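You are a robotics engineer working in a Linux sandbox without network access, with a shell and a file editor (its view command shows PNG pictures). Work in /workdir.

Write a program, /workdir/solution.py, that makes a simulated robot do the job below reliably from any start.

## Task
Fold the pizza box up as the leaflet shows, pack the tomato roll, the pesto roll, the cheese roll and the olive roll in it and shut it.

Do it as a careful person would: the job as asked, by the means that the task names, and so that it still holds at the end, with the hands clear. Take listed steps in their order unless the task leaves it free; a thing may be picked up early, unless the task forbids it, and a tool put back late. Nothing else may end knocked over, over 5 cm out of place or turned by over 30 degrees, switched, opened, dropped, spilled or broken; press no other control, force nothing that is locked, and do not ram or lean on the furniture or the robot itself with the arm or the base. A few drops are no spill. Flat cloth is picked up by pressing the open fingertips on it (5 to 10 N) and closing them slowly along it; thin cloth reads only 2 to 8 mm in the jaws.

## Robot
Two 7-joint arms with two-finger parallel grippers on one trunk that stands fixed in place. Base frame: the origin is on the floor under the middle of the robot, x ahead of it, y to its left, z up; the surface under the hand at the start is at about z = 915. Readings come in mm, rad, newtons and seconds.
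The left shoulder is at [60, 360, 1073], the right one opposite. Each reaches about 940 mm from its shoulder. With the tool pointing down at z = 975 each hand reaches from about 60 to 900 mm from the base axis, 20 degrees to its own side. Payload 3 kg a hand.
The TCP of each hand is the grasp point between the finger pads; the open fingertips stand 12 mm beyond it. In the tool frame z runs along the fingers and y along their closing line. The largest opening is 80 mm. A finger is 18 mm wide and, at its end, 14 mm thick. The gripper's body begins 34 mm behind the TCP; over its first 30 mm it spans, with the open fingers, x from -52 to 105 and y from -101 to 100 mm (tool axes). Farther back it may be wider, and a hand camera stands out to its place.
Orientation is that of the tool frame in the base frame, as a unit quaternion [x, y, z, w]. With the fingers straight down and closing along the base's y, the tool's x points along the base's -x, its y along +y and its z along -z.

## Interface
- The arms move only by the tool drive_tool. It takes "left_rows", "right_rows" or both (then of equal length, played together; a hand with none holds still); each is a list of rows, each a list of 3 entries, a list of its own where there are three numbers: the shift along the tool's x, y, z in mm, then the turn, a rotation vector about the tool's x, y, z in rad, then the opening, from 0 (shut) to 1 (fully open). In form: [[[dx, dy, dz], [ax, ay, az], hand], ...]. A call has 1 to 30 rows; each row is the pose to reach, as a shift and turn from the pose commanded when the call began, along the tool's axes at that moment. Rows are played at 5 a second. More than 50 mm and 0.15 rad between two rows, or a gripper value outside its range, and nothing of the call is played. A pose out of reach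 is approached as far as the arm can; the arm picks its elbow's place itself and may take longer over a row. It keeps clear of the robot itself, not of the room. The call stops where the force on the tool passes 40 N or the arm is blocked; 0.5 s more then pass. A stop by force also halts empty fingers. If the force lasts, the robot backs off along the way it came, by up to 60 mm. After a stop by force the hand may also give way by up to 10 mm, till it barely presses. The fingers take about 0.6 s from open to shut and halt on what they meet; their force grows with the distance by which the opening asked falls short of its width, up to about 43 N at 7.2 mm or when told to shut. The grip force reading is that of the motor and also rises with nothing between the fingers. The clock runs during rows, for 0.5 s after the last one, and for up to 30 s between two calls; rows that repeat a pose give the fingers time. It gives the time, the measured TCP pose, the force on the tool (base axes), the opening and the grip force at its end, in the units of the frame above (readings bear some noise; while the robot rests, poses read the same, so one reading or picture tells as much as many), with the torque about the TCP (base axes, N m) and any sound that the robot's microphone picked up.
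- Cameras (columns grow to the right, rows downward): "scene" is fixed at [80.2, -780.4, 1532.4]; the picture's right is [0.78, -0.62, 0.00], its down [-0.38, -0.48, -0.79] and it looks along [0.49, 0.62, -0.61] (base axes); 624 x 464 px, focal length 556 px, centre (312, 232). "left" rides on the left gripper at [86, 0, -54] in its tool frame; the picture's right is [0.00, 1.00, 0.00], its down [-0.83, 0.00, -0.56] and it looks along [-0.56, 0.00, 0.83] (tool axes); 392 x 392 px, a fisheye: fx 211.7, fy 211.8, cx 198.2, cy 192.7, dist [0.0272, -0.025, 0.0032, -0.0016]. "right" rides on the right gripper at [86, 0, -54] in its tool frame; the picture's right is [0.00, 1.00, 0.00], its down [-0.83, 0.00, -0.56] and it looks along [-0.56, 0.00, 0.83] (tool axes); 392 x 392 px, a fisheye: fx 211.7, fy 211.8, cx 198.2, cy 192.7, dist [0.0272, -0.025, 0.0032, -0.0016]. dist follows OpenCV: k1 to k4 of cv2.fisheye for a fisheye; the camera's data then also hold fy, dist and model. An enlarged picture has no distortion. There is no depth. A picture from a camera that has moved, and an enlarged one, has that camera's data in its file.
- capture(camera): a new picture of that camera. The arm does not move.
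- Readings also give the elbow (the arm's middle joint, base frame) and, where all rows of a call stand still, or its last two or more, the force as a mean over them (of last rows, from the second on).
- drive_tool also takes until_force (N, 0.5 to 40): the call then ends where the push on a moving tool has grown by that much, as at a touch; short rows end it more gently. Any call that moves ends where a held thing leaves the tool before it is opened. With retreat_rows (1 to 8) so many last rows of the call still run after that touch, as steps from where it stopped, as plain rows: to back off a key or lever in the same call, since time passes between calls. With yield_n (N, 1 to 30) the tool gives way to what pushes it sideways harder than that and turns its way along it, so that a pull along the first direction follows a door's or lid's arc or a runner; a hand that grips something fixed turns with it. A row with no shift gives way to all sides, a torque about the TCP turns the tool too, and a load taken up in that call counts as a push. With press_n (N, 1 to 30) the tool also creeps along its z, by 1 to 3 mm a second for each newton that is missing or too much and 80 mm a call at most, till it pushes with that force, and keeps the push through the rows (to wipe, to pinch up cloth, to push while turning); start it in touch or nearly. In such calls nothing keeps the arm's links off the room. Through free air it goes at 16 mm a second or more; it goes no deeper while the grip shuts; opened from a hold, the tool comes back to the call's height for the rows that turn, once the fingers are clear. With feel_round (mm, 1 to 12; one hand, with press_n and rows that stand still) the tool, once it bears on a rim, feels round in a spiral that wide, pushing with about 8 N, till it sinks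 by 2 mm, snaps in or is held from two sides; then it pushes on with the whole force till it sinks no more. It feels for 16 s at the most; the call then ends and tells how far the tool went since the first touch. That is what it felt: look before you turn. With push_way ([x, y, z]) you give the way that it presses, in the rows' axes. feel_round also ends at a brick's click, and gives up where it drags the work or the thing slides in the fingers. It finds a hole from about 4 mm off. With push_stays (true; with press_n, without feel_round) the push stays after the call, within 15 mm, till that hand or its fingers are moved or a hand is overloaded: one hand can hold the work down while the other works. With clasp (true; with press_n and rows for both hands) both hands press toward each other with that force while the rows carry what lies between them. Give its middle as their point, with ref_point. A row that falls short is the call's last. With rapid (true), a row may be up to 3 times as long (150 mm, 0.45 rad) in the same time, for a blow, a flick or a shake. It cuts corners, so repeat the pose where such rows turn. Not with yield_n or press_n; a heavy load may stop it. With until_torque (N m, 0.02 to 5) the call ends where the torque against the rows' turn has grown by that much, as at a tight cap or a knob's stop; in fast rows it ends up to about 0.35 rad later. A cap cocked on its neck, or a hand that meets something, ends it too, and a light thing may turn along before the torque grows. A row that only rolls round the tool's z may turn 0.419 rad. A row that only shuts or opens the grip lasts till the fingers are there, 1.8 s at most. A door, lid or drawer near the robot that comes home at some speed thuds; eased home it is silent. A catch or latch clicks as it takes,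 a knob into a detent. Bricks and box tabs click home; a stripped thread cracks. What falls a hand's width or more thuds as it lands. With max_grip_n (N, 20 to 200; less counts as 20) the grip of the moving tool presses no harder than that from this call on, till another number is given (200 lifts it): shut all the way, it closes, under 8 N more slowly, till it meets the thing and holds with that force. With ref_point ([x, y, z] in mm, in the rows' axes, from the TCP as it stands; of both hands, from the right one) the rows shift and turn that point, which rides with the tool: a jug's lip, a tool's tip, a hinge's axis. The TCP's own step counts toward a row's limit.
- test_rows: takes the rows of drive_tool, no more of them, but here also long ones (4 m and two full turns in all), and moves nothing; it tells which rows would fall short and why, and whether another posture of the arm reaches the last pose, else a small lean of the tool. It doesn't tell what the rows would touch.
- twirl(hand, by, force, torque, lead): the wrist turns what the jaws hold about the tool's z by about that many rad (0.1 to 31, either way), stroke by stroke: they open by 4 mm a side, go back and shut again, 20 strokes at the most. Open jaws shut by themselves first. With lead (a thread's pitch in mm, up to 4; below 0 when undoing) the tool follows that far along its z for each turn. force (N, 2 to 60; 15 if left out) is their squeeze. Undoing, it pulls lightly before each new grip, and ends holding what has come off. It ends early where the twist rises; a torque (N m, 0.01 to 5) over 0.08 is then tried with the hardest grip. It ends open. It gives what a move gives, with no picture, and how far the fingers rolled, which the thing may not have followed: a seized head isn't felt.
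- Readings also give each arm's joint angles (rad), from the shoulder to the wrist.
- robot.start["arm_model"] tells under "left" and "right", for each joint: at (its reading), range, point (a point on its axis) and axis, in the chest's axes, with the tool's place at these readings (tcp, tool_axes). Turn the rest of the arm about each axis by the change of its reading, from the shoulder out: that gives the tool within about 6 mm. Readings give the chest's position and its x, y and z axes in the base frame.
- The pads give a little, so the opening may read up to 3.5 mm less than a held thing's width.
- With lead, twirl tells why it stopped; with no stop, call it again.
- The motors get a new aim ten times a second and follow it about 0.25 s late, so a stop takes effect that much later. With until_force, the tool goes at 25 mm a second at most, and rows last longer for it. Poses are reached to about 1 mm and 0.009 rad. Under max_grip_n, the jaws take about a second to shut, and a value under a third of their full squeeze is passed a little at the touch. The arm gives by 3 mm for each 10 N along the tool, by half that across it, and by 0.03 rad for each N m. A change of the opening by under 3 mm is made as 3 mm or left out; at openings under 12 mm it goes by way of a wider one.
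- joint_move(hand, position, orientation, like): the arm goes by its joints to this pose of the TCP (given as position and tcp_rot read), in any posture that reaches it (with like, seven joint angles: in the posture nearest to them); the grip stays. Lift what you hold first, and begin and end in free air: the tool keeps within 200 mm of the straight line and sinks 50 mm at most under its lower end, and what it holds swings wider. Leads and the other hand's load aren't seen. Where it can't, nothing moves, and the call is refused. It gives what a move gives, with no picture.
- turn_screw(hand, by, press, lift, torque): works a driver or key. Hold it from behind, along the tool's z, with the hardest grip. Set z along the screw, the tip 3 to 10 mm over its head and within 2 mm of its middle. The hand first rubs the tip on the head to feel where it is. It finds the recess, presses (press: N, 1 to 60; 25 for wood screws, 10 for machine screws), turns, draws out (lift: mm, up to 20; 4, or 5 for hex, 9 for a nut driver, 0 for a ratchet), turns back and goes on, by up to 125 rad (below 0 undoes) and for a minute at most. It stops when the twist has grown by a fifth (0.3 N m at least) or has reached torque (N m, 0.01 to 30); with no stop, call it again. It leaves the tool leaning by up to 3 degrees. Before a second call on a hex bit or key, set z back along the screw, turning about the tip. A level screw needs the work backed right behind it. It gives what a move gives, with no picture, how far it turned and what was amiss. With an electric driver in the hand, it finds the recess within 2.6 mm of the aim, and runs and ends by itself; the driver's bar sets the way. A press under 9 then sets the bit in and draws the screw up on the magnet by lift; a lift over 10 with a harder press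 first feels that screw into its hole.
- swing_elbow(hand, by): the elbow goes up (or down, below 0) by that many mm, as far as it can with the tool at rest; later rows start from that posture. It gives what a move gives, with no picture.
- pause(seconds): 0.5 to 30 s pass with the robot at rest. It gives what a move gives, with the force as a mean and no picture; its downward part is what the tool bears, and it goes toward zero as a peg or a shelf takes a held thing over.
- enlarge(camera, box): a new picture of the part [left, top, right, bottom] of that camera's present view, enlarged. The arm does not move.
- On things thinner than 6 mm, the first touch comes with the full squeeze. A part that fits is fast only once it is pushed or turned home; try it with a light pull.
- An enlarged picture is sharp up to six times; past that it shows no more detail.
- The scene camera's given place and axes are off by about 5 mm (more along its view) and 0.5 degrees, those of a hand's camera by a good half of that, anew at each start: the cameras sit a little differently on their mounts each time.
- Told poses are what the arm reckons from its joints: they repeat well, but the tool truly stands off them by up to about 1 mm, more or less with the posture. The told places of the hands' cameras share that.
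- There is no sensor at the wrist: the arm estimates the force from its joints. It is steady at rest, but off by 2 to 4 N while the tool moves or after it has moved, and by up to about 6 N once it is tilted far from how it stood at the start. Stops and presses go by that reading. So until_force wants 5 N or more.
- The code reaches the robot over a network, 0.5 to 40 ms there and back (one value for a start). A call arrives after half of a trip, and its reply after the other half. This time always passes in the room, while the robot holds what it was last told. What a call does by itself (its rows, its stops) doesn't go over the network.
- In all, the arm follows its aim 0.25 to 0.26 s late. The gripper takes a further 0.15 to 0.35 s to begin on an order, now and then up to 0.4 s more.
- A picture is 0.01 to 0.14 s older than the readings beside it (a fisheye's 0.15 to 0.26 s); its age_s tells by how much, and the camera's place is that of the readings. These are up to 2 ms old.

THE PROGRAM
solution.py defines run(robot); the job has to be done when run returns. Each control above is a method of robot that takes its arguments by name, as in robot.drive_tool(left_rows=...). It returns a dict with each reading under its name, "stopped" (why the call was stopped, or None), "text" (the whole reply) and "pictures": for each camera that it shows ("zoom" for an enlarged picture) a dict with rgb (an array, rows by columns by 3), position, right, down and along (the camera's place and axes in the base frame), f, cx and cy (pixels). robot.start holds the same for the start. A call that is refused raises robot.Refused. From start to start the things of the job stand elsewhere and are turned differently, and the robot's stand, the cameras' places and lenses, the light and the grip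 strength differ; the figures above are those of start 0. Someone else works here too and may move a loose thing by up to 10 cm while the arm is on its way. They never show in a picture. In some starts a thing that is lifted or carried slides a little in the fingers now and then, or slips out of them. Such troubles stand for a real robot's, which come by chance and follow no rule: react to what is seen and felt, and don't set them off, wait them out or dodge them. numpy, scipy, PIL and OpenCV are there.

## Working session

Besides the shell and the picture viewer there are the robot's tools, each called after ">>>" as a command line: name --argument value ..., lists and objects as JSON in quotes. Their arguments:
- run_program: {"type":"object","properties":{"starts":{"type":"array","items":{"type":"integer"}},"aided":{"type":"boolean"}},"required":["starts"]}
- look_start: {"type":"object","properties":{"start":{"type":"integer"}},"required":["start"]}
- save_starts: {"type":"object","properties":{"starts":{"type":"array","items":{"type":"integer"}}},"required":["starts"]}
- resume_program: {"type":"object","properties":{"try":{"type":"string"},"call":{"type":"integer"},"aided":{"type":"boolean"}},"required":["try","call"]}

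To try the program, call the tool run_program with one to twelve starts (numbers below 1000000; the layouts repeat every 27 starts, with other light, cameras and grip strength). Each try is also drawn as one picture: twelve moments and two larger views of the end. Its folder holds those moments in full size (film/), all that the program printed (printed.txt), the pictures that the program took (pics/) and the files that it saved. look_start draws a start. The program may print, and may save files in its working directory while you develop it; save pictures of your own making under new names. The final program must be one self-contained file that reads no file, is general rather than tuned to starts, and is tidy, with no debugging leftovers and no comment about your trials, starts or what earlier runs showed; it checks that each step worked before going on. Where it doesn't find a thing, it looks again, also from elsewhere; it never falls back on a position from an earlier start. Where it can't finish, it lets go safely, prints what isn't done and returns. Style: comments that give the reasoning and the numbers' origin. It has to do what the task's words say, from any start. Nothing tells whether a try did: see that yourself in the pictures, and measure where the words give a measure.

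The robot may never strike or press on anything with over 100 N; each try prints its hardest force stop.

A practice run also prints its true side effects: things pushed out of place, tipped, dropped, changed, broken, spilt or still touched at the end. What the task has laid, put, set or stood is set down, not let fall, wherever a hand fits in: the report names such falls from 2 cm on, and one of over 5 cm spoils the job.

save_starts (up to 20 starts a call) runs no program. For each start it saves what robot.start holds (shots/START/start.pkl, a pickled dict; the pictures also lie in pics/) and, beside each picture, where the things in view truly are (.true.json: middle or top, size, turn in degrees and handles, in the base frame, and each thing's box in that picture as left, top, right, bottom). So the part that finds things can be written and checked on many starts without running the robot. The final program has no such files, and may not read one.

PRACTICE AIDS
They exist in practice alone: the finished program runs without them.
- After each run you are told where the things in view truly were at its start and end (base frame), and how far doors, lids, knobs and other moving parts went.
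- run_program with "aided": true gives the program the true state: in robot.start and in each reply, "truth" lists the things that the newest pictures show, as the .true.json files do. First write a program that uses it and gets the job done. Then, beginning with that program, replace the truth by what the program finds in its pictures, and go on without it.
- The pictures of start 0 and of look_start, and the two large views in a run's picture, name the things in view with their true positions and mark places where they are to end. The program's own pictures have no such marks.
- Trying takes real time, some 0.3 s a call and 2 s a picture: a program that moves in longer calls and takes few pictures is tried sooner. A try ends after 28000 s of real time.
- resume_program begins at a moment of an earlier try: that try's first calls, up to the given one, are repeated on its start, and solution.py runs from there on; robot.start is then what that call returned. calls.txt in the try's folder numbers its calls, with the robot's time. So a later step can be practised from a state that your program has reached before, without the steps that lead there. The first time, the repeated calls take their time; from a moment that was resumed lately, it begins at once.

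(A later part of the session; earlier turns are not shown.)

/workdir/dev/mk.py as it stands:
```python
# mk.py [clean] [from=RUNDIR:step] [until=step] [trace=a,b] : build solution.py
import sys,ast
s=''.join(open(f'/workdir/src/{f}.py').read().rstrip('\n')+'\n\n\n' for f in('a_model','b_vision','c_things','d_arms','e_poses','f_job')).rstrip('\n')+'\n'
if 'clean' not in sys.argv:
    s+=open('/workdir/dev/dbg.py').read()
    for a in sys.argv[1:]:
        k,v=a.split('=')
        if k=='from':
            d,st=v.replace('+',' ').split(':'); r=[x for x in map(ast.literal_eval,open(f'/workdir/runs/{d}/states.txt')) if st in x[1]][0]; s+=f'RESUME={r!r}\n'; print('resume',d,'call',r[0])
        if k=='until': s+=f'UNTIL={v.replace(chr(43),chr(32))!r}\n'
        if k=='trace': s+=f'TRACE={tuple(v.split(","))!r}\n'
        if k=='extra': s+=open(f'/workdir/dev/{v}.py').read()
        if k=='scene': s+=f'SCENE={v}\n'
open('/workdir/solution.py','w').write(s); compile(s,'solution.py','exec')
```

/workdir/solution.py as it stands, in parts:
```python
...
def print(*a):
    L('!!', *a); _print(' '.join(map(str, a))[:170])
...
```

```bash
cd /workdir; cp -r src bak/src_086; (G=12 python3 dev/dry2.py 4,106 11,175 2>&1 & G=12 python3 dev/dry2.py 6,218 6,150 2>&1 > /tmp/o2; wait; cat /tmp/o2) | cut -c1-200; cat dev/fake.py
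```

```text
start 4,106 (625.0, -5.0, -178.0) 435
   fold in the far front  fold_far_front_ear gap 279 L8R8 r: lim 1.02 j4 low 204 stretch 196 
   fold in the far front  fold_far_front_ear gap 240 L8R8 l: lim 0.05 j4 low 57 stretch 196 
   fold in the far front  fold_far_front_ear gap 93 L8R5 l: lim 0.00 j4 low 126 r: lim 1.02 j4 low 140 stretch 193 
   t 589 fronear:50,-50 backear:90,-50 backwall:90,65
start 11,175 (604.0, -5.0, -166.0) 385
   fold up the far side slide gap 199 L8R8 r: lim 1.07 j4 low 204 stretch 194 
   fold up the far side fold_far_side gap 181 L8R8 r: lim 1.06 j4 low 128 stretch 194 
   fold up the far side fold_far_side gap 161 L8R5 r: lim 1.09 j4 low 48 stretch 194 
   fold up the far side fold_far_side gap 114 L8R5 r: lim 1.13 j4 low 48 stretch 194 
   fold up the far side fold_far_side gap 114 L8R5 r: lim 1.13 j4 low 68 stretch 194 
   fold up the far side fold_far_side gap 129 L8R5 r: lim 1.09 j4 low 78 stretch 194 
   fold up the far side <module> gap 181 L8R8 r: lim 1.09 j4 low 204 stretch 194 
   fold up the near side fold_near_side gap 214 L8R8 r: lim 0.77 j4 low 205 stretch 194 
   fold up the near side set_near_side gap 181 L7R8 l: lim 0.07 j4 low 52 stretch 194 
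   fold in the far front  slide gap 102 L8R8 r: lim 1.03 j4 low 204 stretch 221 
   fold in the far front  let_go gap 102 L8R8 l: lim 0.07 j4 low 86 stretch 221 
   fold in the far front  let_go gap 98 L8R8 l: lim 0.04 j4 low 115 stretch 221 
   fold in the far front  come_level gap 86 L8R8 l: lim 0.06 j4 low 168 stretch 217 
   fold in the far front  come_level gap 111 L8R8 l: ERR 94 lim 0.00 j4 low 119  
   fold in the far front  fold_far_front_ear gap 183 L8R8 r: lim 1.03 j4 low 204 stretch 116 
   fold in the far front  fold_far_front_ear gap 183 L8R8 l: ERR 94 lim 0.00 j4 low 57 stretch 116 
   fold in the far front  grasp gap 232 L8R8 l: ERR 22 lim 0.00 j4 low 57 stretch 149 
   fold in the far front  push_ear gap 88 L8R8 r: lim 0.93 j4 low 46 stretch 149 
   fold in the far front  push_ear gap 77 L8R8 r: lim 1.07 j4 low 46 stretch 149 
   fold in the far front  push_ear gap 126 L8R8 r: lim 1.07 j4 low 60 stretch 149 
   fold in the far front  push_ear gap 114 L8R8 r: lim 1.08 j4 low 56 stretch 149 
   fold in the far front  let_go gap 149 L8R8 l: ERR 22 lim 0.00 j4 low 57 stretch 149 
   fold in the far front  let_go gap 149 L8R8 l: ERR 134 lim 0.00 j4 low 57 stretch 149 
   fold in the far front  fold_far_front_ear gap 8 L8R5 l: ERR 77 lim 0.00 j4 low 57 r: lim 1.03 j4 low 140 stretch 114 
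   fold in the near back  hold_near_side gap 65 L5R5 l: ERR 33 lim 0.00 j5 low 174  
   fold in the near back  hold_near_side gap 62 L5R8 l: ERR 11 lim 0.00 j5 low 70  
   fold in the near back  slide gap 147 L5R8 l: ERR 3 lim 0.00 j5 low 71  
   fold in the near front let_go gap 80 L5R8 l: ERR 46 lim 0.00 j5 low 99  
   fold in the near front hold_near_side gap 80 L5R8 l: ERR 253 lim 0.00 j5 low 99  
   fold in the near front fold_near_front_ear gap 82 L7R5 l: ERR 253 lim 0.00 j5 low 99  
   fold in the near front push_ear gap 82 L7R5 l: ERR 244 lim 0.00 j5 low 99  
   fold in the near front push_ear gap 82 L7R5 l: ERR 146 lim 0.00 j5 low 99  
   fold in the near front push_ear gap 82 L7R5 l: ERR 101 lim 0.00 j5 low 99  
   fold in the near front push_ear gap 82 L7R5 l: ERR 141 lim 0.00 j5 low 99  
   fold in the near front <module> gap 82 L7R5 l: ERR 253 lim 0.00 j5 low 99  
   start the front wall start_front_wall gap 82 L7R5 l: ERR 265 lim 0.00 j5 low 99  
   start the front wall hold_near_side gap -37 L5R6 r: lim 0.35 j4 low 124  
   start the front wall hold_near_side gap -51 L7R7 r: lim 0.70 j4 low 66  
   start the front wall hold_near_side gap -49 L7R6 r: lim 0.70 j4 low 66  
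   start the front wall grasp gap -49 L7R6 r: lim 0.70 j4 low 66  
   start the front wall hold_near_side gap -42 L7R6 r: lim 0.71 j4 low 73  
   start the front wall start_front_wall gap -86 L6R6 r: lim 0.71 j4 low 73  
   start the front wall start_front_wall gap -86 L6R6 r: lim 0.71 j4 low 73  
   start the front wall let_go gap -42 L7R6 r: lim 0.71 j4 low 73  
   start the front wall let_go gap -51 L7R7 r: lim 0.71 j4 low 103  
   start the front wall hold_near_side gap -15 L5R6 r: lim 0.25 j4 low 118  
   start the front wall <module> gap 82 L7R5 l: ERR 258 lim 0.00 j5 low 99  
   roll the front wall ov raise_front_wall gap 82 L7R5 l: ERR 250 lim 0.00 j5 low 99  
   roll the front wall ov raise_front_wall gap 82 L7R5 l: ERR 233 lim 0.00 j5 low 99  
   roll the front wall ov raise_front_wall gap 60 L5R5 l: ERR 240 lim 0.00 j5 low 99  
   roll the front wall ov raise_front_wall gap 60 L5R5 l: ERR 242 lim 0.00 j5 low 99  
   roll the front wall ov roll_over gap 60 L5R5 l: ERR 224 lim 0.00 j5 low 99  
   roll the front wall ov roll_over gap 60 L5R5 l: ERR 222 lim 0.00 j5 low 99  
   roll the front wall ov roll_over gap 60 L5R5 l: ERR 219 lim 0.00 j5 low 99  
   roll the front wall ov roll_over gap 60 L5R5 l: ERR 216 lim 0.00 j5 low 99  
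   roll the front wall ov roll_over gap 60 L5R5 l: ERR 213 lim 0.00 j5 low 99  
   roll the front wall ov roll_over gap 60 L5R5 l: ERR 209 lim 0.00 j5 low 99  
   roll the front wall ov roll_over gap 60 L5R5 l: ERR 205 lim 0.00 j5 low 99  
   roll the front wall ov roll_over gap 60 L5R5 l: ERR 202 lim 0.00 j5 low 99  
   roll the front wall ov roll_over gap 60 L5R5 l: ERR 198 lim 0.00 j5 low 99  
   roll the front wall ov roll_over gap 60 L5R5 l: ERR 197 lim 0.00 j5 low 99  
   roll the front wall ov roll_over gap 60 L5R5 l: ERR 197 lim 0.00 j5 low 99  
   roll the front wall ov <lambda> gap 60 L5R5 l: ERR 240 lim 0.00 j5 low 99  
   roll the front wall ov <module> gap 60 L5R5 l: ERR 253 lim 0.00 j5 low 99  
   square the near back e hold_front_wall gap 86 L5R5 l: ERR 251 lim 0.00 j5 low 99  
   square the near back e hold_front_wall gap 86 L5R5 l: ERR 225 lim 0.00 j5 low 99  
   square the near back e grasp gap 86 L5R5 l: ERR 202 lim 0.00 j5 low 99  
   raise the back wall slide gap 56 L5R8 l: ERR 198 lim 0.00 j5 low 99  
   raise the back wall slide gap -16 L5R8 r: lim 0.92 j4 low 229  
   raise the back wall raise_back_wall gap -3 L5R8 l: ERR 173 lim 0.00 j5 low 99 r: lim 0.57 j4 low 157  
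   raise the back wall raise_back_wall gap 72 L5R5 l: ERR 180 lim 0.00 j5 low 99 r: lim 0.51 j4 low 58  
   raise the back wall raise_back_wall gap -50 L5R8 r: lim 0.66 j4 low 136  
   raise the back wall raise_back_wall gap -43 L5R8 r: lim 0.84 j4 low 203  
   raise the back wall <module> gap -12 L5R8 r: lim 1.04 j4 low 296  
   fold in the far wing fold_on_lid gap -25 L5R8 l: ERR 171 lim 0.00 j5 low 99 r: lim 0.04 j7 low 125  
   fold in the far wing fold_on_lid gap 12 L5R5 r: lim 0.07 j7 low 35  
   fold in the far wing fold_on_lid gap 65 L5R5 l: ERR 180 lim 0.00 j5 low 99  
   fold in the far wing fold_on_lid gap -9 L5R5 r: lim 0.10 j7 low 53  
   fold in the far wing <module> gap 2 L5R5 r: lim 0.11 j7 low 111  
   fold in the near wing fold_on_lid gap 6 L5R8 l: ERR 171 lim 0.00 j5 low 99 r: lim 0.04 j1 low 121  
   fold in the near wing fold_on_lid gap 78 L8R8 l: ERR 180 lim 0.00 j5 low 99  
   fold in the near wing fold_on_lid gap -37 L5R5 r: lim 0.00 j7 low 53  
   fold in the near wing <module> gap -29 L5R5 r: lim 0.08 j7 low 108  
   fold in the flap fold_on_lid gap 28 L5R8 l: ERR 171 lim 0.00 j5 low 99 r: lim 0.64 j4 low 158  
   fold in the flap fold_on_lid gap 112 L5R5 l: ERR 180 lim 0.00 j5 low 99  
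   raise the lid raise_lid gap 50 L5R8 l: ERR 171 lim 0.00 j5 low 99 r: lim 0.46 j4 low 90  
   raise the lid raise_lid gap 133 L5R5 l: ERR 180 lim 0.00 j5 low 99  
   raise the lid raise_lid gap -37 L5R8 r: lim 0.50 j4 low 116  
   raise the lid raise_lid gap -15 L5R8 r: lim 0.56 j4 low 172  
   raise the lid <module> gap -13 L5R8 r: lim 0.70 j4 low 274  
   set the box down let_go gap -12 L5R8 l: ERR 180 lim 0.00 j5 low 99  
   set the box down let_go gap -12 L5R8 l: ERR 219 lim 0.00 j5 low 99  
   set the box down count_packed gap -12 L5R8 l: ERR 278 lim 0.00 j5 low 99  
   set the box down count_packed gap -63 L5R8 r: lim 1.02 j4 low 239  
   pack the tomato roll loose_rolls gap -41 L5R8 r: lim 0.68 j4 low 246  
   pack the tomato roll loose_rolls gap 176 L5R8 l: ERR 272 lim 0.00 j5 low 99  
   pack the tomato roll pick_roll gap 176 L5R8 l: ERR 246 lim 0.00 j5 low 99  
   pack the tomato roll pick_roll gap 176 L5R8 l: ERR 201 lim 0.00 j5 low 99  
   pack the tomato roll pick_roll gap 176 L5R8 l: ERR 165 lim 0.00 j5 low 99  
   pack the tomato roll pick_roll gap 176 L5R8 l: ERR 148 lim 0.00 j5 low 99  
   pack the tomato roll pick_roll gap 176 L5R8 l: ERR 145 lim 0.00 j5 low 99  
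   pack the tomato roll pick_roll gap 176 L5R8 l: ERR 136 lim 0.00 j5 low 99  
   pack the tomato roll pick_roll gap 176 L5R8 l: ERR 136 lim 0.00 j5 low 99  
   pack the tomato roll carry_roll gap 176 L5R8 l: ERR 150 lim 0.00 j5 low 99  
   pack the tomato roll carry_roll gap 176 L5R8 l: ERR 220 lim 0.00 j5 low 78  
   t 592 farside:76,39 fronear:50,39 backear:90,39 backwall:90,154
start 6,218 (534.0, -5.0, 176.0) 285
   start the far side stop_pressing gap 213 L8R5 r: lim 0.48 j4 low 51 stretch 210 
   start the far side <module> gap 188 L8R8 r: lim 0.63 j4 low 204 stretch 210 
   fold up the far side slide gap 204 L8R8 l: lim 0.08 j4 low 80 stretch 210 
   fold up the far side slide gap 199 L8R8 r: lim 0.78 j4 low 204 stretch 194 
   fold up the far side fold_far_side gap 181 L8R8 r: lim 0.76 j4 low 128 stretch 194 
   fold up the far side fold_far_side gap 162 L8R5 r: lim 1.01 j4 low 47 stretch 194 
   fold up the far side fold_far_side gap 117 L8R5 r: lim 0.79 j4 low 48 stretch 194 
   fold up the far side fold_far_side gap 117 L8R5 r: lim 0.79 j4 low 68 stretch 194 
   fold up the far side fold_far_side gap 132 L8R5 r: lim 0.76 j4 low 78 stretch 194 
   fold up the far side <module> gap 181 L8R8 r: lim 0.77 j4 low 204 stretch 194 
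   fold up the near side fold_near_side gap 214 L8R8 r: lim 0.48 j4 low 205 stretch 194 
   fold up the near side set_near_side gap 181 L7R8 l: lim 0.03 j4 low 52 stretch 194 
   fold up the near side <module> gap 147 L7R8 r: lim 0.45 j4 low 204 stretch 204 
   fold in the far back e set_near_side gap 147 L7R8 l: lim 0.03 j4 low 74 stretch 204 
   fold in the far back e push_ear gap 116 L7R5 r: lim 0.46 j4 low 46 stretch 204 
   fold in the far back e push_ear gap 46 L7R5 r: lim 0.48 j4 low 46 stretch 204 
   fold in the far back e push_ear gap 46 L7R5 r: lim 0.64 j4 low 60 stretch 204 
   fold in the far back e push_ear gap 46 L8R8 r: lim 0.49 j4 low 56 stretch 204 
   fold in the far back e <module> gap 78 L8R8 r: lim 0.67 j4 low 170 stretch 204 
   fold in the far front  slide gap 111 L8R8 l: lim 0.02 j4 low 80 stretch 204 
   fold in the far front  slide gap 102 L8R8 r: lim 0.72 j4 low 204 stretch 194 
   fold in the far front  let_go gap 102 L8R8 l: lim 0.02 j4 low 86 stretch 194 
   fold in the far front  let_go gap 98 L8R8 l: lim 0.03 j4 low 115 stretch 194 
   fold in the far front  come_level gap 100 L8R8 l: lim 0.03 j4 low 175 stretch 201 
   fold in the far front  come_level gap 135 L8R5 l: ERR 127 lim 0.00 j4 low 100  
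   fold in the far front  fold_far_front_ear gap 157 L8R8 r: lim 0.72 j4 low 204 stretch 135 
   fold in the far front  fold_far_front_ear gap 157 L8R8 l: ERR 103 lim 0.00 j4 low 100 stretch 135 
   fold in the far front  grasp gap 157 L8R8 l: ERR 103 lim 0.00 j4 low 100 stretch 128 
   fold in the far front  push_ear gap 47 L8R5 r: lim 0.76 j4 low 46 stretch 128 
   fold in the far front  push_ear gap 6 L8R5 r: lim 0.74 j4 low 46 stretch 128 
   fold in the far front  push_ear gap 50 L8R5 r: lim 0.74 j4 low 60 stretch 128 
   fold in the far front  push_ear gap 9 L8R5 r: lim 0.75 j4 low 56 stretch 128 
   fold in the far front  let_go gap 35 L8R5 l: ERR 103 lim 0.00 j4 low 100 stretch 128 
   fold in the far front  let_go gap 35 L8R5 l: ERR 100 lim 0.00 j4 low 100 stretch 128 
   fold in the far front  fold_far_front_ear gap 35 L8R5 l: ERR 124 lim 0.00 j4 low 93 r: lim 0.72 j4 low 140 stretch 137 
   fold in the near back  hold_near_side gap 131 L7R8 l: lim 0.01 j4 low 70 stretch 198 
   fold in the near back  hold_near_side gap 131 L7R8 l: lim 0.01 j4 low 70 stretch 191 
   fold in the near back  grasp gap 131 L7R8 l: lim 0.01 j4 low 70 stretch 191 
   fold in the near back  hold_near_side gap 128 L7R8 l: lim 0.04 j4 low 78 stretch 191 
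   fold in the near back  fold_near_back_ear gap 161 L7R8 r: lim 0.39 j4 low 206 stretch 193 
   fold in the near back  slide gap 190 L7R8 l: lim 0.02 j4 low 63 stretch 193 
   fold in the near front push_ear gap 79 L8R8 l: lim 0.05 j4 low 56 stretch 221 
   fold in the near wing fold_on_lid gap 125 L8R8 r: lim 0.00 j7 low 65 stretch 221 
   fold in the near wing fold_on_lid gap 149 L8R8 r: lim 0.04 j7 low 59 stretch 221 
   fold in the near wing fold_on_lid gap 132 L8R8 l: lim 0.05 j4 low 58 stretch 221 
   fold in the flap fold_on_lid gap 210 L8R8 r: lim 0.16 j4 low 35 stretch 221 
   fold in the flap fold_on_lid gap 232 L8R8 r: lim 0.16 j4 low 35 stretch 221 
   fold in the flap fold_on_lid gap 213 L8R8 l: lim 0.05 j4 low 58 stretch 221 
   raise the lid raise_lid gap 305 L8R8 r: lim 0.16 j4 low 91 stretch 215 
   raise the lid raise_lid gap 278 L8R8 l: lim 0.04 j4 low 51 stretch 215 
   t 594 farside:76,13 fronear:50,13 backear:130,13 wallover:90,36 backwall:90,128 nearwing:90,149
start 6,150 (534.0, -73.0, 176.0) 285
   fold in the far front  come_level gap 200 L8R5 l: ERR 45 lim 0.00 j4 low 113  
   fold in the far front  fold_far_front_ear gap 270 L5R2 r: lim 0.60 j4 low 204 stretch 182 
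   fold in the far front  fold_far_front_ear gap 240 L8R8 l: lim 0.03 j4 low 57 stretch 182 
   fold in the far front  grasp gap 240 L8R8 l: lim 0.03 j4 low 57 stretch 179 
   fold in the far front  push_ear gap 93 L8R8 r: lim 0.63 j4 low 46 stretch 179 
   fold in the far front  push_ear gap 82 L8R8 r: lim 0.57 j4 low 46 stretch 179 
   fold in the far front  push_ear gap 131 L8R8 r: lim 0.57 j4 low 60 stretch 179 
   fold in the far front  push_ear gap 123 L8R8 r: lim 0.58 j4 low 56 stretch 179 
   fold in the far front  let_go gap 140 L5R5 l: lim 0.03 j4 low 57 stretch 179 
   fold in the far front  let_go gap 166 L5R5 l: lim 0.03 j4 low 87 stretch 179 
   fold in the far front  fold_far_front_ear gap 118 L8R5 l: ERR 42 lim 0.00 j4 low 132 r: lim 0.60 j4 low 140 stretch 183 
   fold in the near front hold_near_side gap 136 L8R7 r: lim 0.04 j4 low 54 stretch 219 
   fold in the near front push_ear gap 79 L8R8 l: lim 0.04 j4 low 56 stretch 220 
   start the front wall hold_near_side gap 200 L1R8 r: lim 0.14 j4 low 119 stretch 220 
   start the front wall hold_near_side gap 282 L1R5 r: lim 0.03 j4 low 54 stretch 219 
   t 599 farside:76,-55 fronear:50,-55 backear:120,6 wallover:90,31 backwall:90,60 nearwing:160,95 theflap:90,95 boxdown:100,75
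# kinematic stand-in for the robot: reach, joint limits and clearances, no physics
import numpy as np,pickle,sys
from scipy.spatial.transform import Rotation as Rot
DH=[(0,.333,0),(0,0,-90),(0,.316,90),(.0825,0,90),(-.0825,.384,-90),(0,0,90),(.088,0,90)]
LO=np.array([-2.862,-1.728,-2.862,-3.037,-2.862,.017,-2.862]); HI=np.array([2.862,1.728,2.862,-.105,2.862,3.717,2.862])
SP={1:[(0,-.08,0,.055),(0,-.03,0,.06),(0,0,-.12,.06),(0,0,-.17,.06),(0,0,-.25,.07)],2:[(0,0,.03,.055),(0,0,.08,.055),(0,-.12,0,.055),(0,-.17,0,.055)],
3:[(0,0,-.06,.05),(0,0,-.1,.06),(.08,.06,0,.052),(.08,.02,0,.052)],4:[(0,0,.02,.052),(0,0,.06,.052),(-.08,.095,0,.055),(-.08,.06,0,.052)],
5:[(0,.03,0,.05),(0,.082,0,.05),(0,0,-.22,.055),(0,.03,-.17,.055),(0,.05,-.12,.048),(0,.06,-.06,.048)],
6:[(0,0,0,.05),(.04,.015,0,.05),(.085,.035,0,.05),(.085,-.02,0,.05)],7:[(0,0,.07,.046),(.02,.04,.08,.025),(.04,.02,.08,.025),(.04,.06,.085,.02),(.06,.04,.085,.02)]}
HS=[(0,y,z,r) for y in(-78,-45,-15,15,45,78) for z,r in((-57,24),(-80,26))]+[(86,0,-60,20),(60,0,-70,16),(0,0,0,14),(0,0,-20,20)]
def Tm(a,d,al,q):
    ca,sa=np.cos(np.radians(al)),np.sin(np.radians(al)); c,s=np.cos(q),np.sin(q)
    return np.array([[c,-s,0,a*1000],[s*ca,c*ca,-sa,-sa*d*1000],[s*sa,c*sa,ca,ca*d*1000],[0,0,0,1]])
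class Arm:
    def __init__(s,h,j):
        s.h=h; s.g=1 if h=='right' else -1; s.B=np.eye(4); s.B[:3,3]=[60,-360*s.g,740]
        s.q=np.array([s.g*j[0],j[1],s.g*j[2],-j[3],s.g*j[4],np.pi-j[5],s.g*(j[6]+np.pi/4)])
        s.E=np.eye(4); s.E[2,3]=207; s.E[:3,:3]=Rot.from_rotvec([0,0,np.pi-s.g*np.pi/4]).as_matrix()
    def fk(s,q):
        T=s.B; L=[]
        for (a,d,al),x in zip(DH,q): T=T@Tm(a,d,al,x); L.append(T)
        return L,T@s.E
    def ik(s,p,R):
        q=s.q.copy()
        for i in range(60):
            L,T=s.fk(q); e=np.r_[(p-T[:3,3])/300,Rot.from_matrix(R@T[:3,:3].T).as_rotvec()]
            if i>4 and np.linalg.norm(e)<3e-4: break
            O=np.array([l[:3,3] for l in L]); Z=np.array([l[:3,2] for l in L])
            J=np.r_[np.cross(Z,T[:3,3]-O).T/300,Z.T]
            x=(2*q-LO-HI)/(HI-LO)
            if q[3]>-.48 and (np.linalg.pinv(J)@e)[3]>0: J[:,3]=0
            W=np.diag(np.where(abs(x)>.985,.02,1)); Ji=W@J.T@np.linalg.inv(J@W@J.T+(2e-4+.05*(e@e)*(i>8))*np.eye(6))
            dq=Ji@e
            if i<5:
                y=np.cross([0,0,1.],O[4]-O[1]); y/=np.linalg.norm(y); g=np.r_[np.cross(Z[:3],O[3]-O[:3])@y/300,0,0,0,0]
                n=-.25*x**15-.6*g*((O[3]-O[1])@y/300); n[2]-=.1*q[2]
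                dq=dq+(np.eye(7)-Ji@J)@n
            dq*=min(1,.2/max(1e-9,abs(dq).max())); q=np.clip(q+dq,LO,HI); q[3]=min(q[3],-.47)
        L,T=s.fk(q); e=np.linalg.norm(p-T[:3,3])+300*np.linalg.norm(Rot.from_matrix(R@T[:3,:3].T).as_rotvec())
        if e<25: s.q=q
        return e
    def spheres(s):
        L,T=s.fk(s.q); o=[]
        for k,v in SP.items():
            v=np.array(v)*1000; o.append(np.c_[v[:,:3]@L[k-1][:3,:3].T+L[k-1][:3,3],v[:,3],np.full(len(v),k)])
        v=np.array(HS,float); o.append(np.c_[v[:,:3]@T[:3,:3].T+T[:3,3],v[:,3],np.full(len(v),8)])
        return np.vstack(o)
class Refused(Exception): pass
class Fake:
    fake=True; Refused=Refused
    def __init__(s,start=0,box=None,xe=435,say=True):
        st=pickle.load(open(f'/workdir/shots/{start}/start.pkl','rb')); s.A={h:Arm(h,st[h+'_joint angles']) for h in('left','right')}
        s.w={'left':80,'right':80}; s.t=0; s.box=box; s.xe=xe; s.cmd={h:a.fk(a.q)[1] for h,a in s.A.items()}; s.pics=st['pictures']; s.start=s.reply(); s.rep=''
    def reply(s):
        r={'stopped':None,'text':'','t':round(s.t,1),'pictures':s.pics,'truth':[{'name':'pizza box','centre':[s.box[0],s.box[1],916],'yaw':s.box[2],'tilt':0}]}
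        for h,a in s.A.items():
            T=s.cmd[h]; r.update({h+'_position':T[:3,3].tolist(),h+'_tcp_rot':Rot.from_matrix(T[:3,:3]).as_quat().tolist(),h+'_ft_force':[0,0,0],h+'_torque':[0,0,0],h+'_gripper_width':s.w[h],h+'_grip_force':0,h+'_joint angles':a.q.tolist(),h+'_elbow':a.fk(a.q)[0][3][:3,3].tolist()})
        return r
    def capture(s,**k): return s.reply()
    enlarge=pause=swing_elbow=capture
    def gap(s):
        a,b=s.A['left'].spheres(),s.A['right'].spheres(); D=np.linalg.norm(a[:,None,:3]-b[None,:,:3],axis=2)-a[:,None,3]-b[None,:,3]
        i,j=np.unravel_index(D.argmin(),D.shape); return D[i,j],int(a[i,4]),int(b[j,4])
    def drive_tool(s,left_rows=None,right_rows=None,**k):
        rows={h:r for h,r in(('left',left_rows),('right',right_rows)) if r}; c0=dict(s.cmd); g=(999,0,0); err={h:0 for h in rows}; lim={h:(9,0) for h in rows}; low={h:999 for h in rows}
        for i in range(len(next(iter(rows.values())))):
            for h,r in rows.items():
                D=np.eye(4); D[:3,3]=r[i][0]; D[:3,:3]=Rot.from_rotvec(r[i][1]).as_matrix(); T=c0[h]@D
                assert np.linalg.norm(T[:3,3]-s.cmd[h][:3,3])<50.01, 'row too long'
                s.cmd[h]=T; s.w[h]=max(2.6,80*r[i][2]); a=s.A[h]
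                err[h]=max(err[h],a.ik(T[:3,3],T[:3,:3])); m=np.minimum(a.q-LO,HI-a.q); m[3]=min(m[3],-.47-a.q[3]); lim[h]=min(lim[h],(m.min(),m.argmin()+1))
                P=a.spheres(); P=P[(P[:,4]>2)&((P[:,4]<8)|(P[:,3]>20))]; dx=np.maximum(0,s.xe-P[:,0]); low[h]=min(low[h],(np.hypot(dx,np.maximum(0,P[:,2]-915))-P[:,3]).min())
            g=min(g,s.gap()); s.t+=.2
        s.t+=.5; s.res=(g,err,lim,low)
        s.rep=f'gap {g[0]:.0f} L{g[1]}R{g[2]} '+' '.join(f"{h[0]}: "+(f'ERR {err[h]:.0f} ' if err[h]>1 else '')+f'lim {lim[h][0]:.2f} j{lim[h][1]} low {low[h]:.0f}' for h in rows)
        return s.reply()
def where(f,fr):
    a,b=f.A['left'].spheres(),f.A['right'].spheres(); D=np.linalg.norm(a[:,None,:3]-b[None,:,:3],axis=2)-a[:,None,3]-b[None,:,3]
    i,j=np.unravel_index(D.argmin(),D.shape); return f"L{fr.from_room(a[i,:3]).round()} R{fr.from_room(b[j,:3]).round()} qL {f.A['left'].q.round(1)} qR {f.A['right'].q.round(1)}"
```

View /workdir/runs/086_start60/film.png

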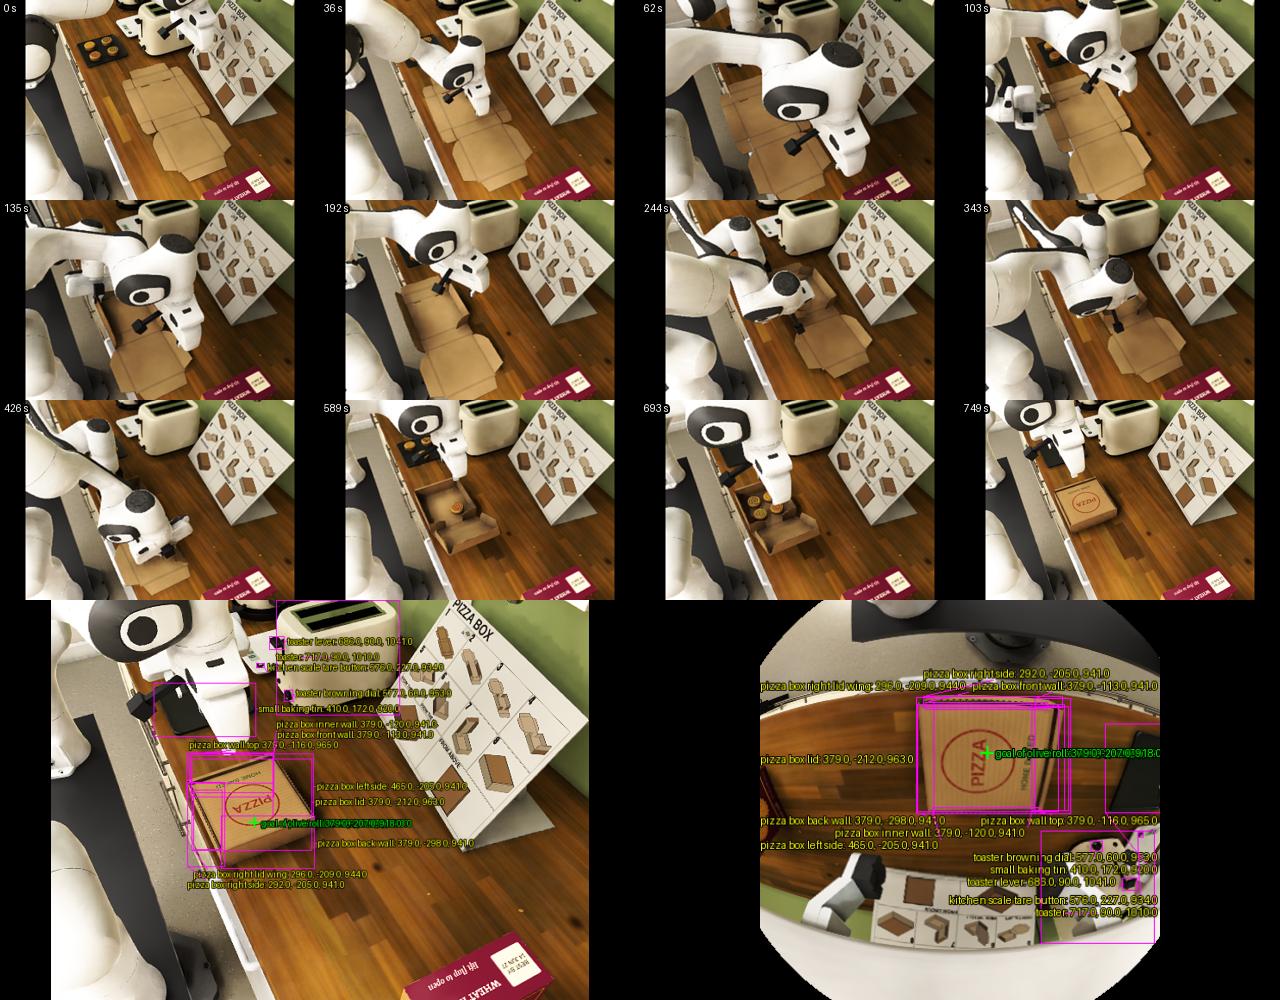

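```bash
cd /workdir; python3 dev/sum.py '086_*' | cut -c1-260; for d in runs/086*; do grep -h ' grasp:' $d/log.txt | awk -v d=$d '{for(i=1;i<=NF;i++){if($i=="w")w=$(i+1); if($i=="g")g=$(i+1)}; printf "%s%s/%s ", $4, w, g} END{print d}'; done; grep -h 'fit BAD\|STOP' runs/086*/log.txt | grep -v 'as much as\|held thing' | cut -c1-200; grep -ho 'share [0-9.]*' runs/086*/log.txt | sort | uniq -c | head -8
```

```text
086_start42 share (0.64, ' the near wing', '247') err (4.4, 'e free counter', '42') F (25, 'seat_tabs') jm 0 swing 7 seat 6 tuck 5
086_start55 share (0.55, 'ront wall over', '186') err (7.1, 'the pesto roll', '321') F (25, 'seat_tabs') jm 0 swing 5 seat 6 tuck 5
086_start57 share (0.55, 'ront wall over', '171') err (5.9, ' near back ear', '126') F (26, 'seat_tabs') jm 0 swing 5 seat 6 tuck 5
086_start58 share (0.64, 'the pesto roll', '293') err (4.3, ' far front ear', '93') F (28, 'fold_on_lid') jm 0 swing 5 seat 6 tuck 5
086_start60 share (0.57, 'ld in the flap', '260') err (4.2, ' the back wall', '207') F (26, 'seat_tabs') jm 0 swing 5 seat 6 tuck 5
086_start62 share (0.63, 'the pesto roll', '339') err (6.7, 'e free counter', '42') F (25, 'seat_tabs') jm 0 swing 5 seat 6 tuck 5 reach#285:withdraw
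086_start65 share (0.68, 'e far back ear', '222') err (4.5, ' near back ear', '137') F (26, 'fold_on_lid') jm 0 swing 5 seat 6 tuck 5
086_start66 share (0.54, 'e far back ear', '82') err (5.1, 'e far back ear', '82') F (25, 'seat_tabs') jm 0 swing 7 seat 6 tuck 5 BAD#73(he near side)
L2.7/25.1 L2.7/24.9 L2.7/24.5 R2.7/24.9 R2.7/24.5 R2.7/24.6 L9.4/25.5 runs/086_start42
L2.6/33.7 L2.6/34.1 L2.6/34.9 R2.6/33.8 R2.6/34.1 R2.6/34.1 L9.4/33.7 runs/086_start55
L2.7/30.1 L2.7/30.9 L2.5/30.8 R2.7/31.0 R2.7/31.2 R2.7/31.1 L9.4/31.3 runs/086_start57
L2.6/36.4 L2.6/36.7 L2.6/37.1 R2.6/36.9 R2.6/36.5 R2.6/37.3 L9.1/37.2 runs/086_start58
L2.6/40.2 L2.6/40.0 L2.6/39.5 R2.6/39.9 R2.6/39.9 R2.6/40.4 L9.3/39.7 runs/086_start60
L2.6/39.7 L2.6/40.0 L2.6/39.6 R2.6/39.9 R2.6/39.6 R2.6/39.5 L9.2/40.0 runs/086_start62
L2.5/42.5 L2.5/41.8 L2.5/42.1 R2.5/41.5 R2.5/42.3 R2.5/41.5 L9.2/42.0 runs/086_start65
L2.5/44.4 L2.5/43.9 L2.5/44.1 R2.5/44.1 R2.5/43.9 R2.5/43.7 L9.3/44.8 runs/086_start66
  #73 fit BAD [ 607.4 -284.   180.1] share 0.42 doubt 0.7 true-est u 8.4 v -2.1 yaw -0.1 tilt 4 | Fbe=-1 Fwing=14 Nside=70
      1 share 0.42
      1 share 0.54
      2 share 0.55
      1 share 0.57
      4 share 0.58
      2 share 0.59
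      2 share 0.60
      2 share 0.61
```

```bash
cd /workdir; python3 dev/mk.py clean; wc solution.py; awk 'length>100{print FILENAME": "FNR}' solution.py; python3 -m pyflakes solution.py 2>&1 | head; python3 - <<'E'
import ast,re,collections
s=open('/workdir/solution.py').read(); t=ast.parse(s)
names=[n.name for n in ast.walk(t) if isinstance(n,(ast.FunctionDef,ast.ClassDef))]+[x.id for n in t.body if isinstance(n,ast.Assign) for tg in n.targets for x in ast.walk(tg) if isinstance(x,ast.Name)]
print([n for n in names if len(re.findall(r'\b'+n+r'\b',s))<2])
E
sed -n '/# -- holding the box/,/# -- the front wall/p' src/f_job.py
```

```text
 1744 10620 86965 solution.py
python3.13: No module named pyflakes
['run']
    # -- holding the box and moving it about

    def grasp(self, hand, pose, layers):
        """Shut the fingers and check that so many layers of card are between them.  Jaws that
        stick on the way are opened a little and shut once more."""
        for _ in range(3):
            self.move(**{hand: [pose.opened(0)]}, hold=3, may_stop=GAVE_WAY)
            width = self.arms.width(hand)
            if -2 < width - 2 * MID * layers < 1:
                return
            self.move(**{hand: [pose.opened(max(12, width + 10))]}, hold=1)
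        raise Trouble(f"the {hand} hand has shut to {width} mm on {layers} layers of card")

    def let_go(self):
        """A side that is held upright springs out by 20 degrees and would take the box along
        unless the hand opens wide."""
        hand, self.holder, self.level = self.holder, None, None
        if hand:
            springs = self.angles.get(NEAR_SIDE, 0) > 40 and self.angles.get("front", 0) < 75
            grip = self.at(hand).opened(56 if springs else 34)
            self.move(**{hand: [grip]}, hold=3)
            self.move(**{hand: [grip.shifted(*-60 * grip.axes[:, 2])]})
            if springs:
                self.expect(NEAR_SIDE, 56)

    def level_grip(self, v, depth, angle, back=0):
        """The left hand on a panel that overhangs, or `back` mm short of it.  The farther right
        that lies, the more the hand has to slant to keep off the other arm."""
        grip = side_grip("left", angle, v, np.clip((45 + v - self.box.y) / 14, 6, 24), 28, depth)
        return grip.shifted(*-back * grip.axes[:, 2])

    def halfway(self, grip):
        """Clear of the box, halfway between pointing down and lying level for that grip."""
        return self.within_room("left", Pose([180, -170, 200], turn(Y, -45) @ grip.axes, grip.gap))

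    def come_level(self, grip):
        for pose in self.halfway(grip), grip:
            self.move(left=[pose])
            self.arms.raise_elbow("left")

    def take_overhang(self, press):
        """The left hand takes the overhanging near side by its faces.  The right one presses
        the blank down at `press`, so that the closing fingers can't shove it, and stays there."""
        grip = partial(self.level_grip, -65, 24, self.angles.get(NEAR_SIDE, 0))
        self.rest("left")
        self.bring_to_edge()
        self.come_level(grip(56))
        self.locate(*OVER_BLANK)
        if abs(self.overhang() - 10) > 9:
            raise Trouble("the blank has been moved")
        self.move(right=[Pose([-40, 110, 150], down(90), 0), press.shifted(z=50),
                         press.shifted(z=9)])
        self.move(right=[press], step=4)
        self.move(right=[press], hold=3, press_n=20, push_stays=True)
        self.move(left=[grip(56), grip()], step=15)
        self.grasp("left", grip(), 1)
        self.holder = "left"

    def stop_pressing(self):
        self.move(right=[self.at("right").shifted(z=55), Pose([-40, 110, 170], down(90), OPEN)])

    def hold_overhang(self):
        if not self.holder:
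            self.take_overhang(Pose([-40, 200, 6], down(180), 0))
            self.stop_pressing()

    def hold_near_side(self, hand, v, slant):
        """The shutting fingers stand the folded side up at 80 degrees."""
        if self.holder == hand and abs(self.at(hand).tip[1] - v) < 20:
            return
        changing = self.holder == hand
        self.let_go()
        if not changing:
            self.locate(*(OVER_FRONT if hand == "right" else OVER_NEAR_SIDE))
        grip = side_grip(hand, 80, v, slant, 66)
        low = grip.shifted(z=-5)
        self.move(**{hand: [grip.shifted(*-60 * grip.axes[:, 2])]})
        self.move(**{hand: [low]}, step=20)
        self.move(**{hand: [low.opened(gap) for gap in span(56, 14, 6)]}, may_stop=GAVE_WAY)
        self.grasp(hand, low, 1)
        self.move(**{hand: [grip.opened(0).shifted(z=3)]})    # the rising side has lifted the pads
        self.holder, self.angles[NEAR_SIDE] = hand, 80
        self.unsure.pop(NEAR_SIDE, None)

    def hold_front_wall(self):
        if self.holder != "left":
            self.let_go()
            self.move(left=[front_grip(32, 75)], hold=2)
            self.move(left=[front_grip(32)], step=20)
            self.grasp("left", front_grip(0), 3)
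            self.holder = "left"

    def tipped(self, *angles):
        """The holding hand's poses with the box tipped onto its front, which lifts the lid."""
        self.level = self.level or self.at(self.holder)
        return [self.level.turned(X, a, FRONT_CREASE - MID * (Y + Z)) for a in angles]

    def slide(self, front, back, viewpoint, left=(), right=(), depths=(60, 270)):
        """The holding hand slides the box to where it is square to the counter's edge, has `front`
        and `back` mm free either side of its middle and the hands reach these poses.  Of such
        places it takes the nearest one that has the near wall just on the counter."""
        def cost(place):
            u, v, _ = self.counter.from_room(place.to_room([0, 0, 0]))
            strains = strain("left", place, left) + strain("right", place, right)
            return abs(u + 90) + 0.7 * abs(v - here) + 20 * strains

        here = self.counter.from_room(self.box.to_room([0, 0, 0]))[1]
        first = self.room[FRONT] + front
        place = min((self.counter.moved(-depth, along) for depth in span(*depths, 10)
                     for along in span(first, max(first, self.room[BACK] - back), 8)), key=cost)
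        if np.hypot(place.x - self.box.x, place.y - self.box.y) > 9:
            self.arms.move(place, **{self.holder: [self.at(self.holder)]}, step=20, swing=0.05)
            self.box = place
            self.locate(*viewpoint)

    # -- the sides and their ears

    def start_far_side(self):
        """Lift the base to 50 degrees against the pressed far side.  Under its own weight that
        then keeps about 10: enough for a fingertip to take its edge along."""
        if self.holder:
            self.back_off()
        self.take_overhang(Pose([-100, 95, 6], turn(X, -18) @ down(180), 0))
        grip = self.level = self.at("left")
        self.expect(FAR_SIDE, 15)
        self.move(left=[lifted(grip, a, a) for a in span(5, 50, 5)], step=20, hold=10)
        self.move(left=[lifted(grip, a, max(a, 12)) for a in span(40, 0, 10)], step=30, hold=3)
        self.angles.update({NEAR_SIDE: 12, ("wing", FAR): 10})
        self.stop_pressing()
        self.arms.raise_elbow("left")

    def fold_far_side(self):
        """To 146 degrees, from which it springs back to nearly 80."""
        self.hold_overhang()
        self.slide(214, 365, OVER_FAR_SIDE, right=[far_ear_push(FRONT, 0, 84, 16)],
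                   depths=(40, SIDE - 10))
        start, passing = far_side_push(15).shifted(-14), Pose([-60, 60, 160], down(100), 0)
        self.expect(FAR_SIDE, 78)
        self.move(right=[passing, start.shifted(z=80)])
        self.move(right=[start], step=20)
        self.move(right=[far_side_push(a) for a in [*span(15, 60, 5), 68, 76, *span(85, 146, 9)]],
                  step=8, hold=20)
        self.move(right=[far_side_push(a) for a in (120, 100, 85, 70)]
                  + [Pose([-125, -15, 90], down(180), 0), passing.opened(OPEN)], step=25)

    def set_near_side(self, *angles, **orders):
        """The holding hand takes the near side through these angles."""
        grip, now = self.at(self.holder), self.angles[NEAR_SIDE]
        way = [grip.turned(-Y, a - now, NEAR_CREASE) for a in angles]
        self.move(**{self.holder: way}, **orders)
        self.angles[NEAR_SIDE] = angles[-1]

    def fold_near_side(self):
        """To 102 degrees, as far as the arm is sure to reach.  Let go, it springs back to 57."""
        self.hold_overhang()
        self.move(right=[self.overlook(*ASIDE)])
        self.set_near_side(*span(self.angles[NEAR_SIDE], 102, 12), step=25, hold=24)
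        self.set_near_side(90, 78, 66)

    def push_ear(self, s, t):
        """To 127 degrees, from which it springs back to about 70."""
        hand, side_angle = OTHER[self.holder], self.angles["side", s]
        push = far_ear_push if s == FAR else near_ear_push
        start, end = push(t, 0, side_angle, off=16), push(t, 55, side_angle)
        self.expect(("ear", s, t), 70)
        self.move(**{hand: [start.shifted(z=90), start]})
        self.move(**{hand: [push(t, a, side_angle) for a in span(0, 127.5, 7.5)]},
                  step=14, swing=0.14, hold=12)
        self.move(**{hand: [push(t, a, side_angle) for a in span(113, 55, 14.5)]
                     + [end.shifted(z=80)]}, step=30, swing=0.14)

    def fold_far_back_ear(self):
        """The holding hand leans out with the near side, which leaves the other one room."""
        self.hold_near_side("left", -65, 15)
        self.set_near_side(66)
        self.push_ear(FAR, BACK)

    def fold_far_front_ear(self):
        """The left hand can't reach this ear, and on the near side it would be in the right one's
        way.  So it slides the box out till the flat inner wall overhangs, and holds it by that."""
        def overhangs():
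            return 34 < self.depth(0, -176) < 56

        grip = partial(self.level_grip, -176, -24, 0)
        if self.holder or not overhangs():
            self.hold_near_side("left", -65, 15)
            self.slide(214, 365, OVER_FAR_SIDE, left=[grip(56), grip()],
                       right=[far_ear_push(FRONT, 0, 84, 16)], depths=(40, 50))
            self.let_go()
        self.come_level(grip(56))
        self.locate(*OVER_FAR_SIDE)
        if not overhangs():
            raise Trouble("the box has been moved")
        self.move(left=[grip(56), grip()], step=15)
        self.grasp("left", grip(), 1)
        self.holder = "left"
        self.push_ear(FAR, FRONT)
        self.let_go()
        self.move(left=[self.halfway(grip())], right=[self.overlook(*OVER_FAR_SIDE)])

    def fold_near_back_ear(self):
        self.hold_near_side("left", -65, 15)
        self.move(right=[self.overlook(*ASIDE)])
        self.slide(214, 365, ASIDE, left=[near_ear_push(FRONT, a, 80) for a in (0, 70, 127)],
                   right=[side_grip("right", 80, 58, -25, 0), side_grip("right", 80, -45, -5, 0),
                          near_ear_push(BACK, 0, 80, 16)])
        self.push_ear(NEAR, BACK)

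    def fold_near_front_ear(self):
        self.hold_near_side("right", 58, -25)
        self.locate(*OVER_FRONT)
        self.push_ear(NEAR, FRONT)

    # -- the front wall
```

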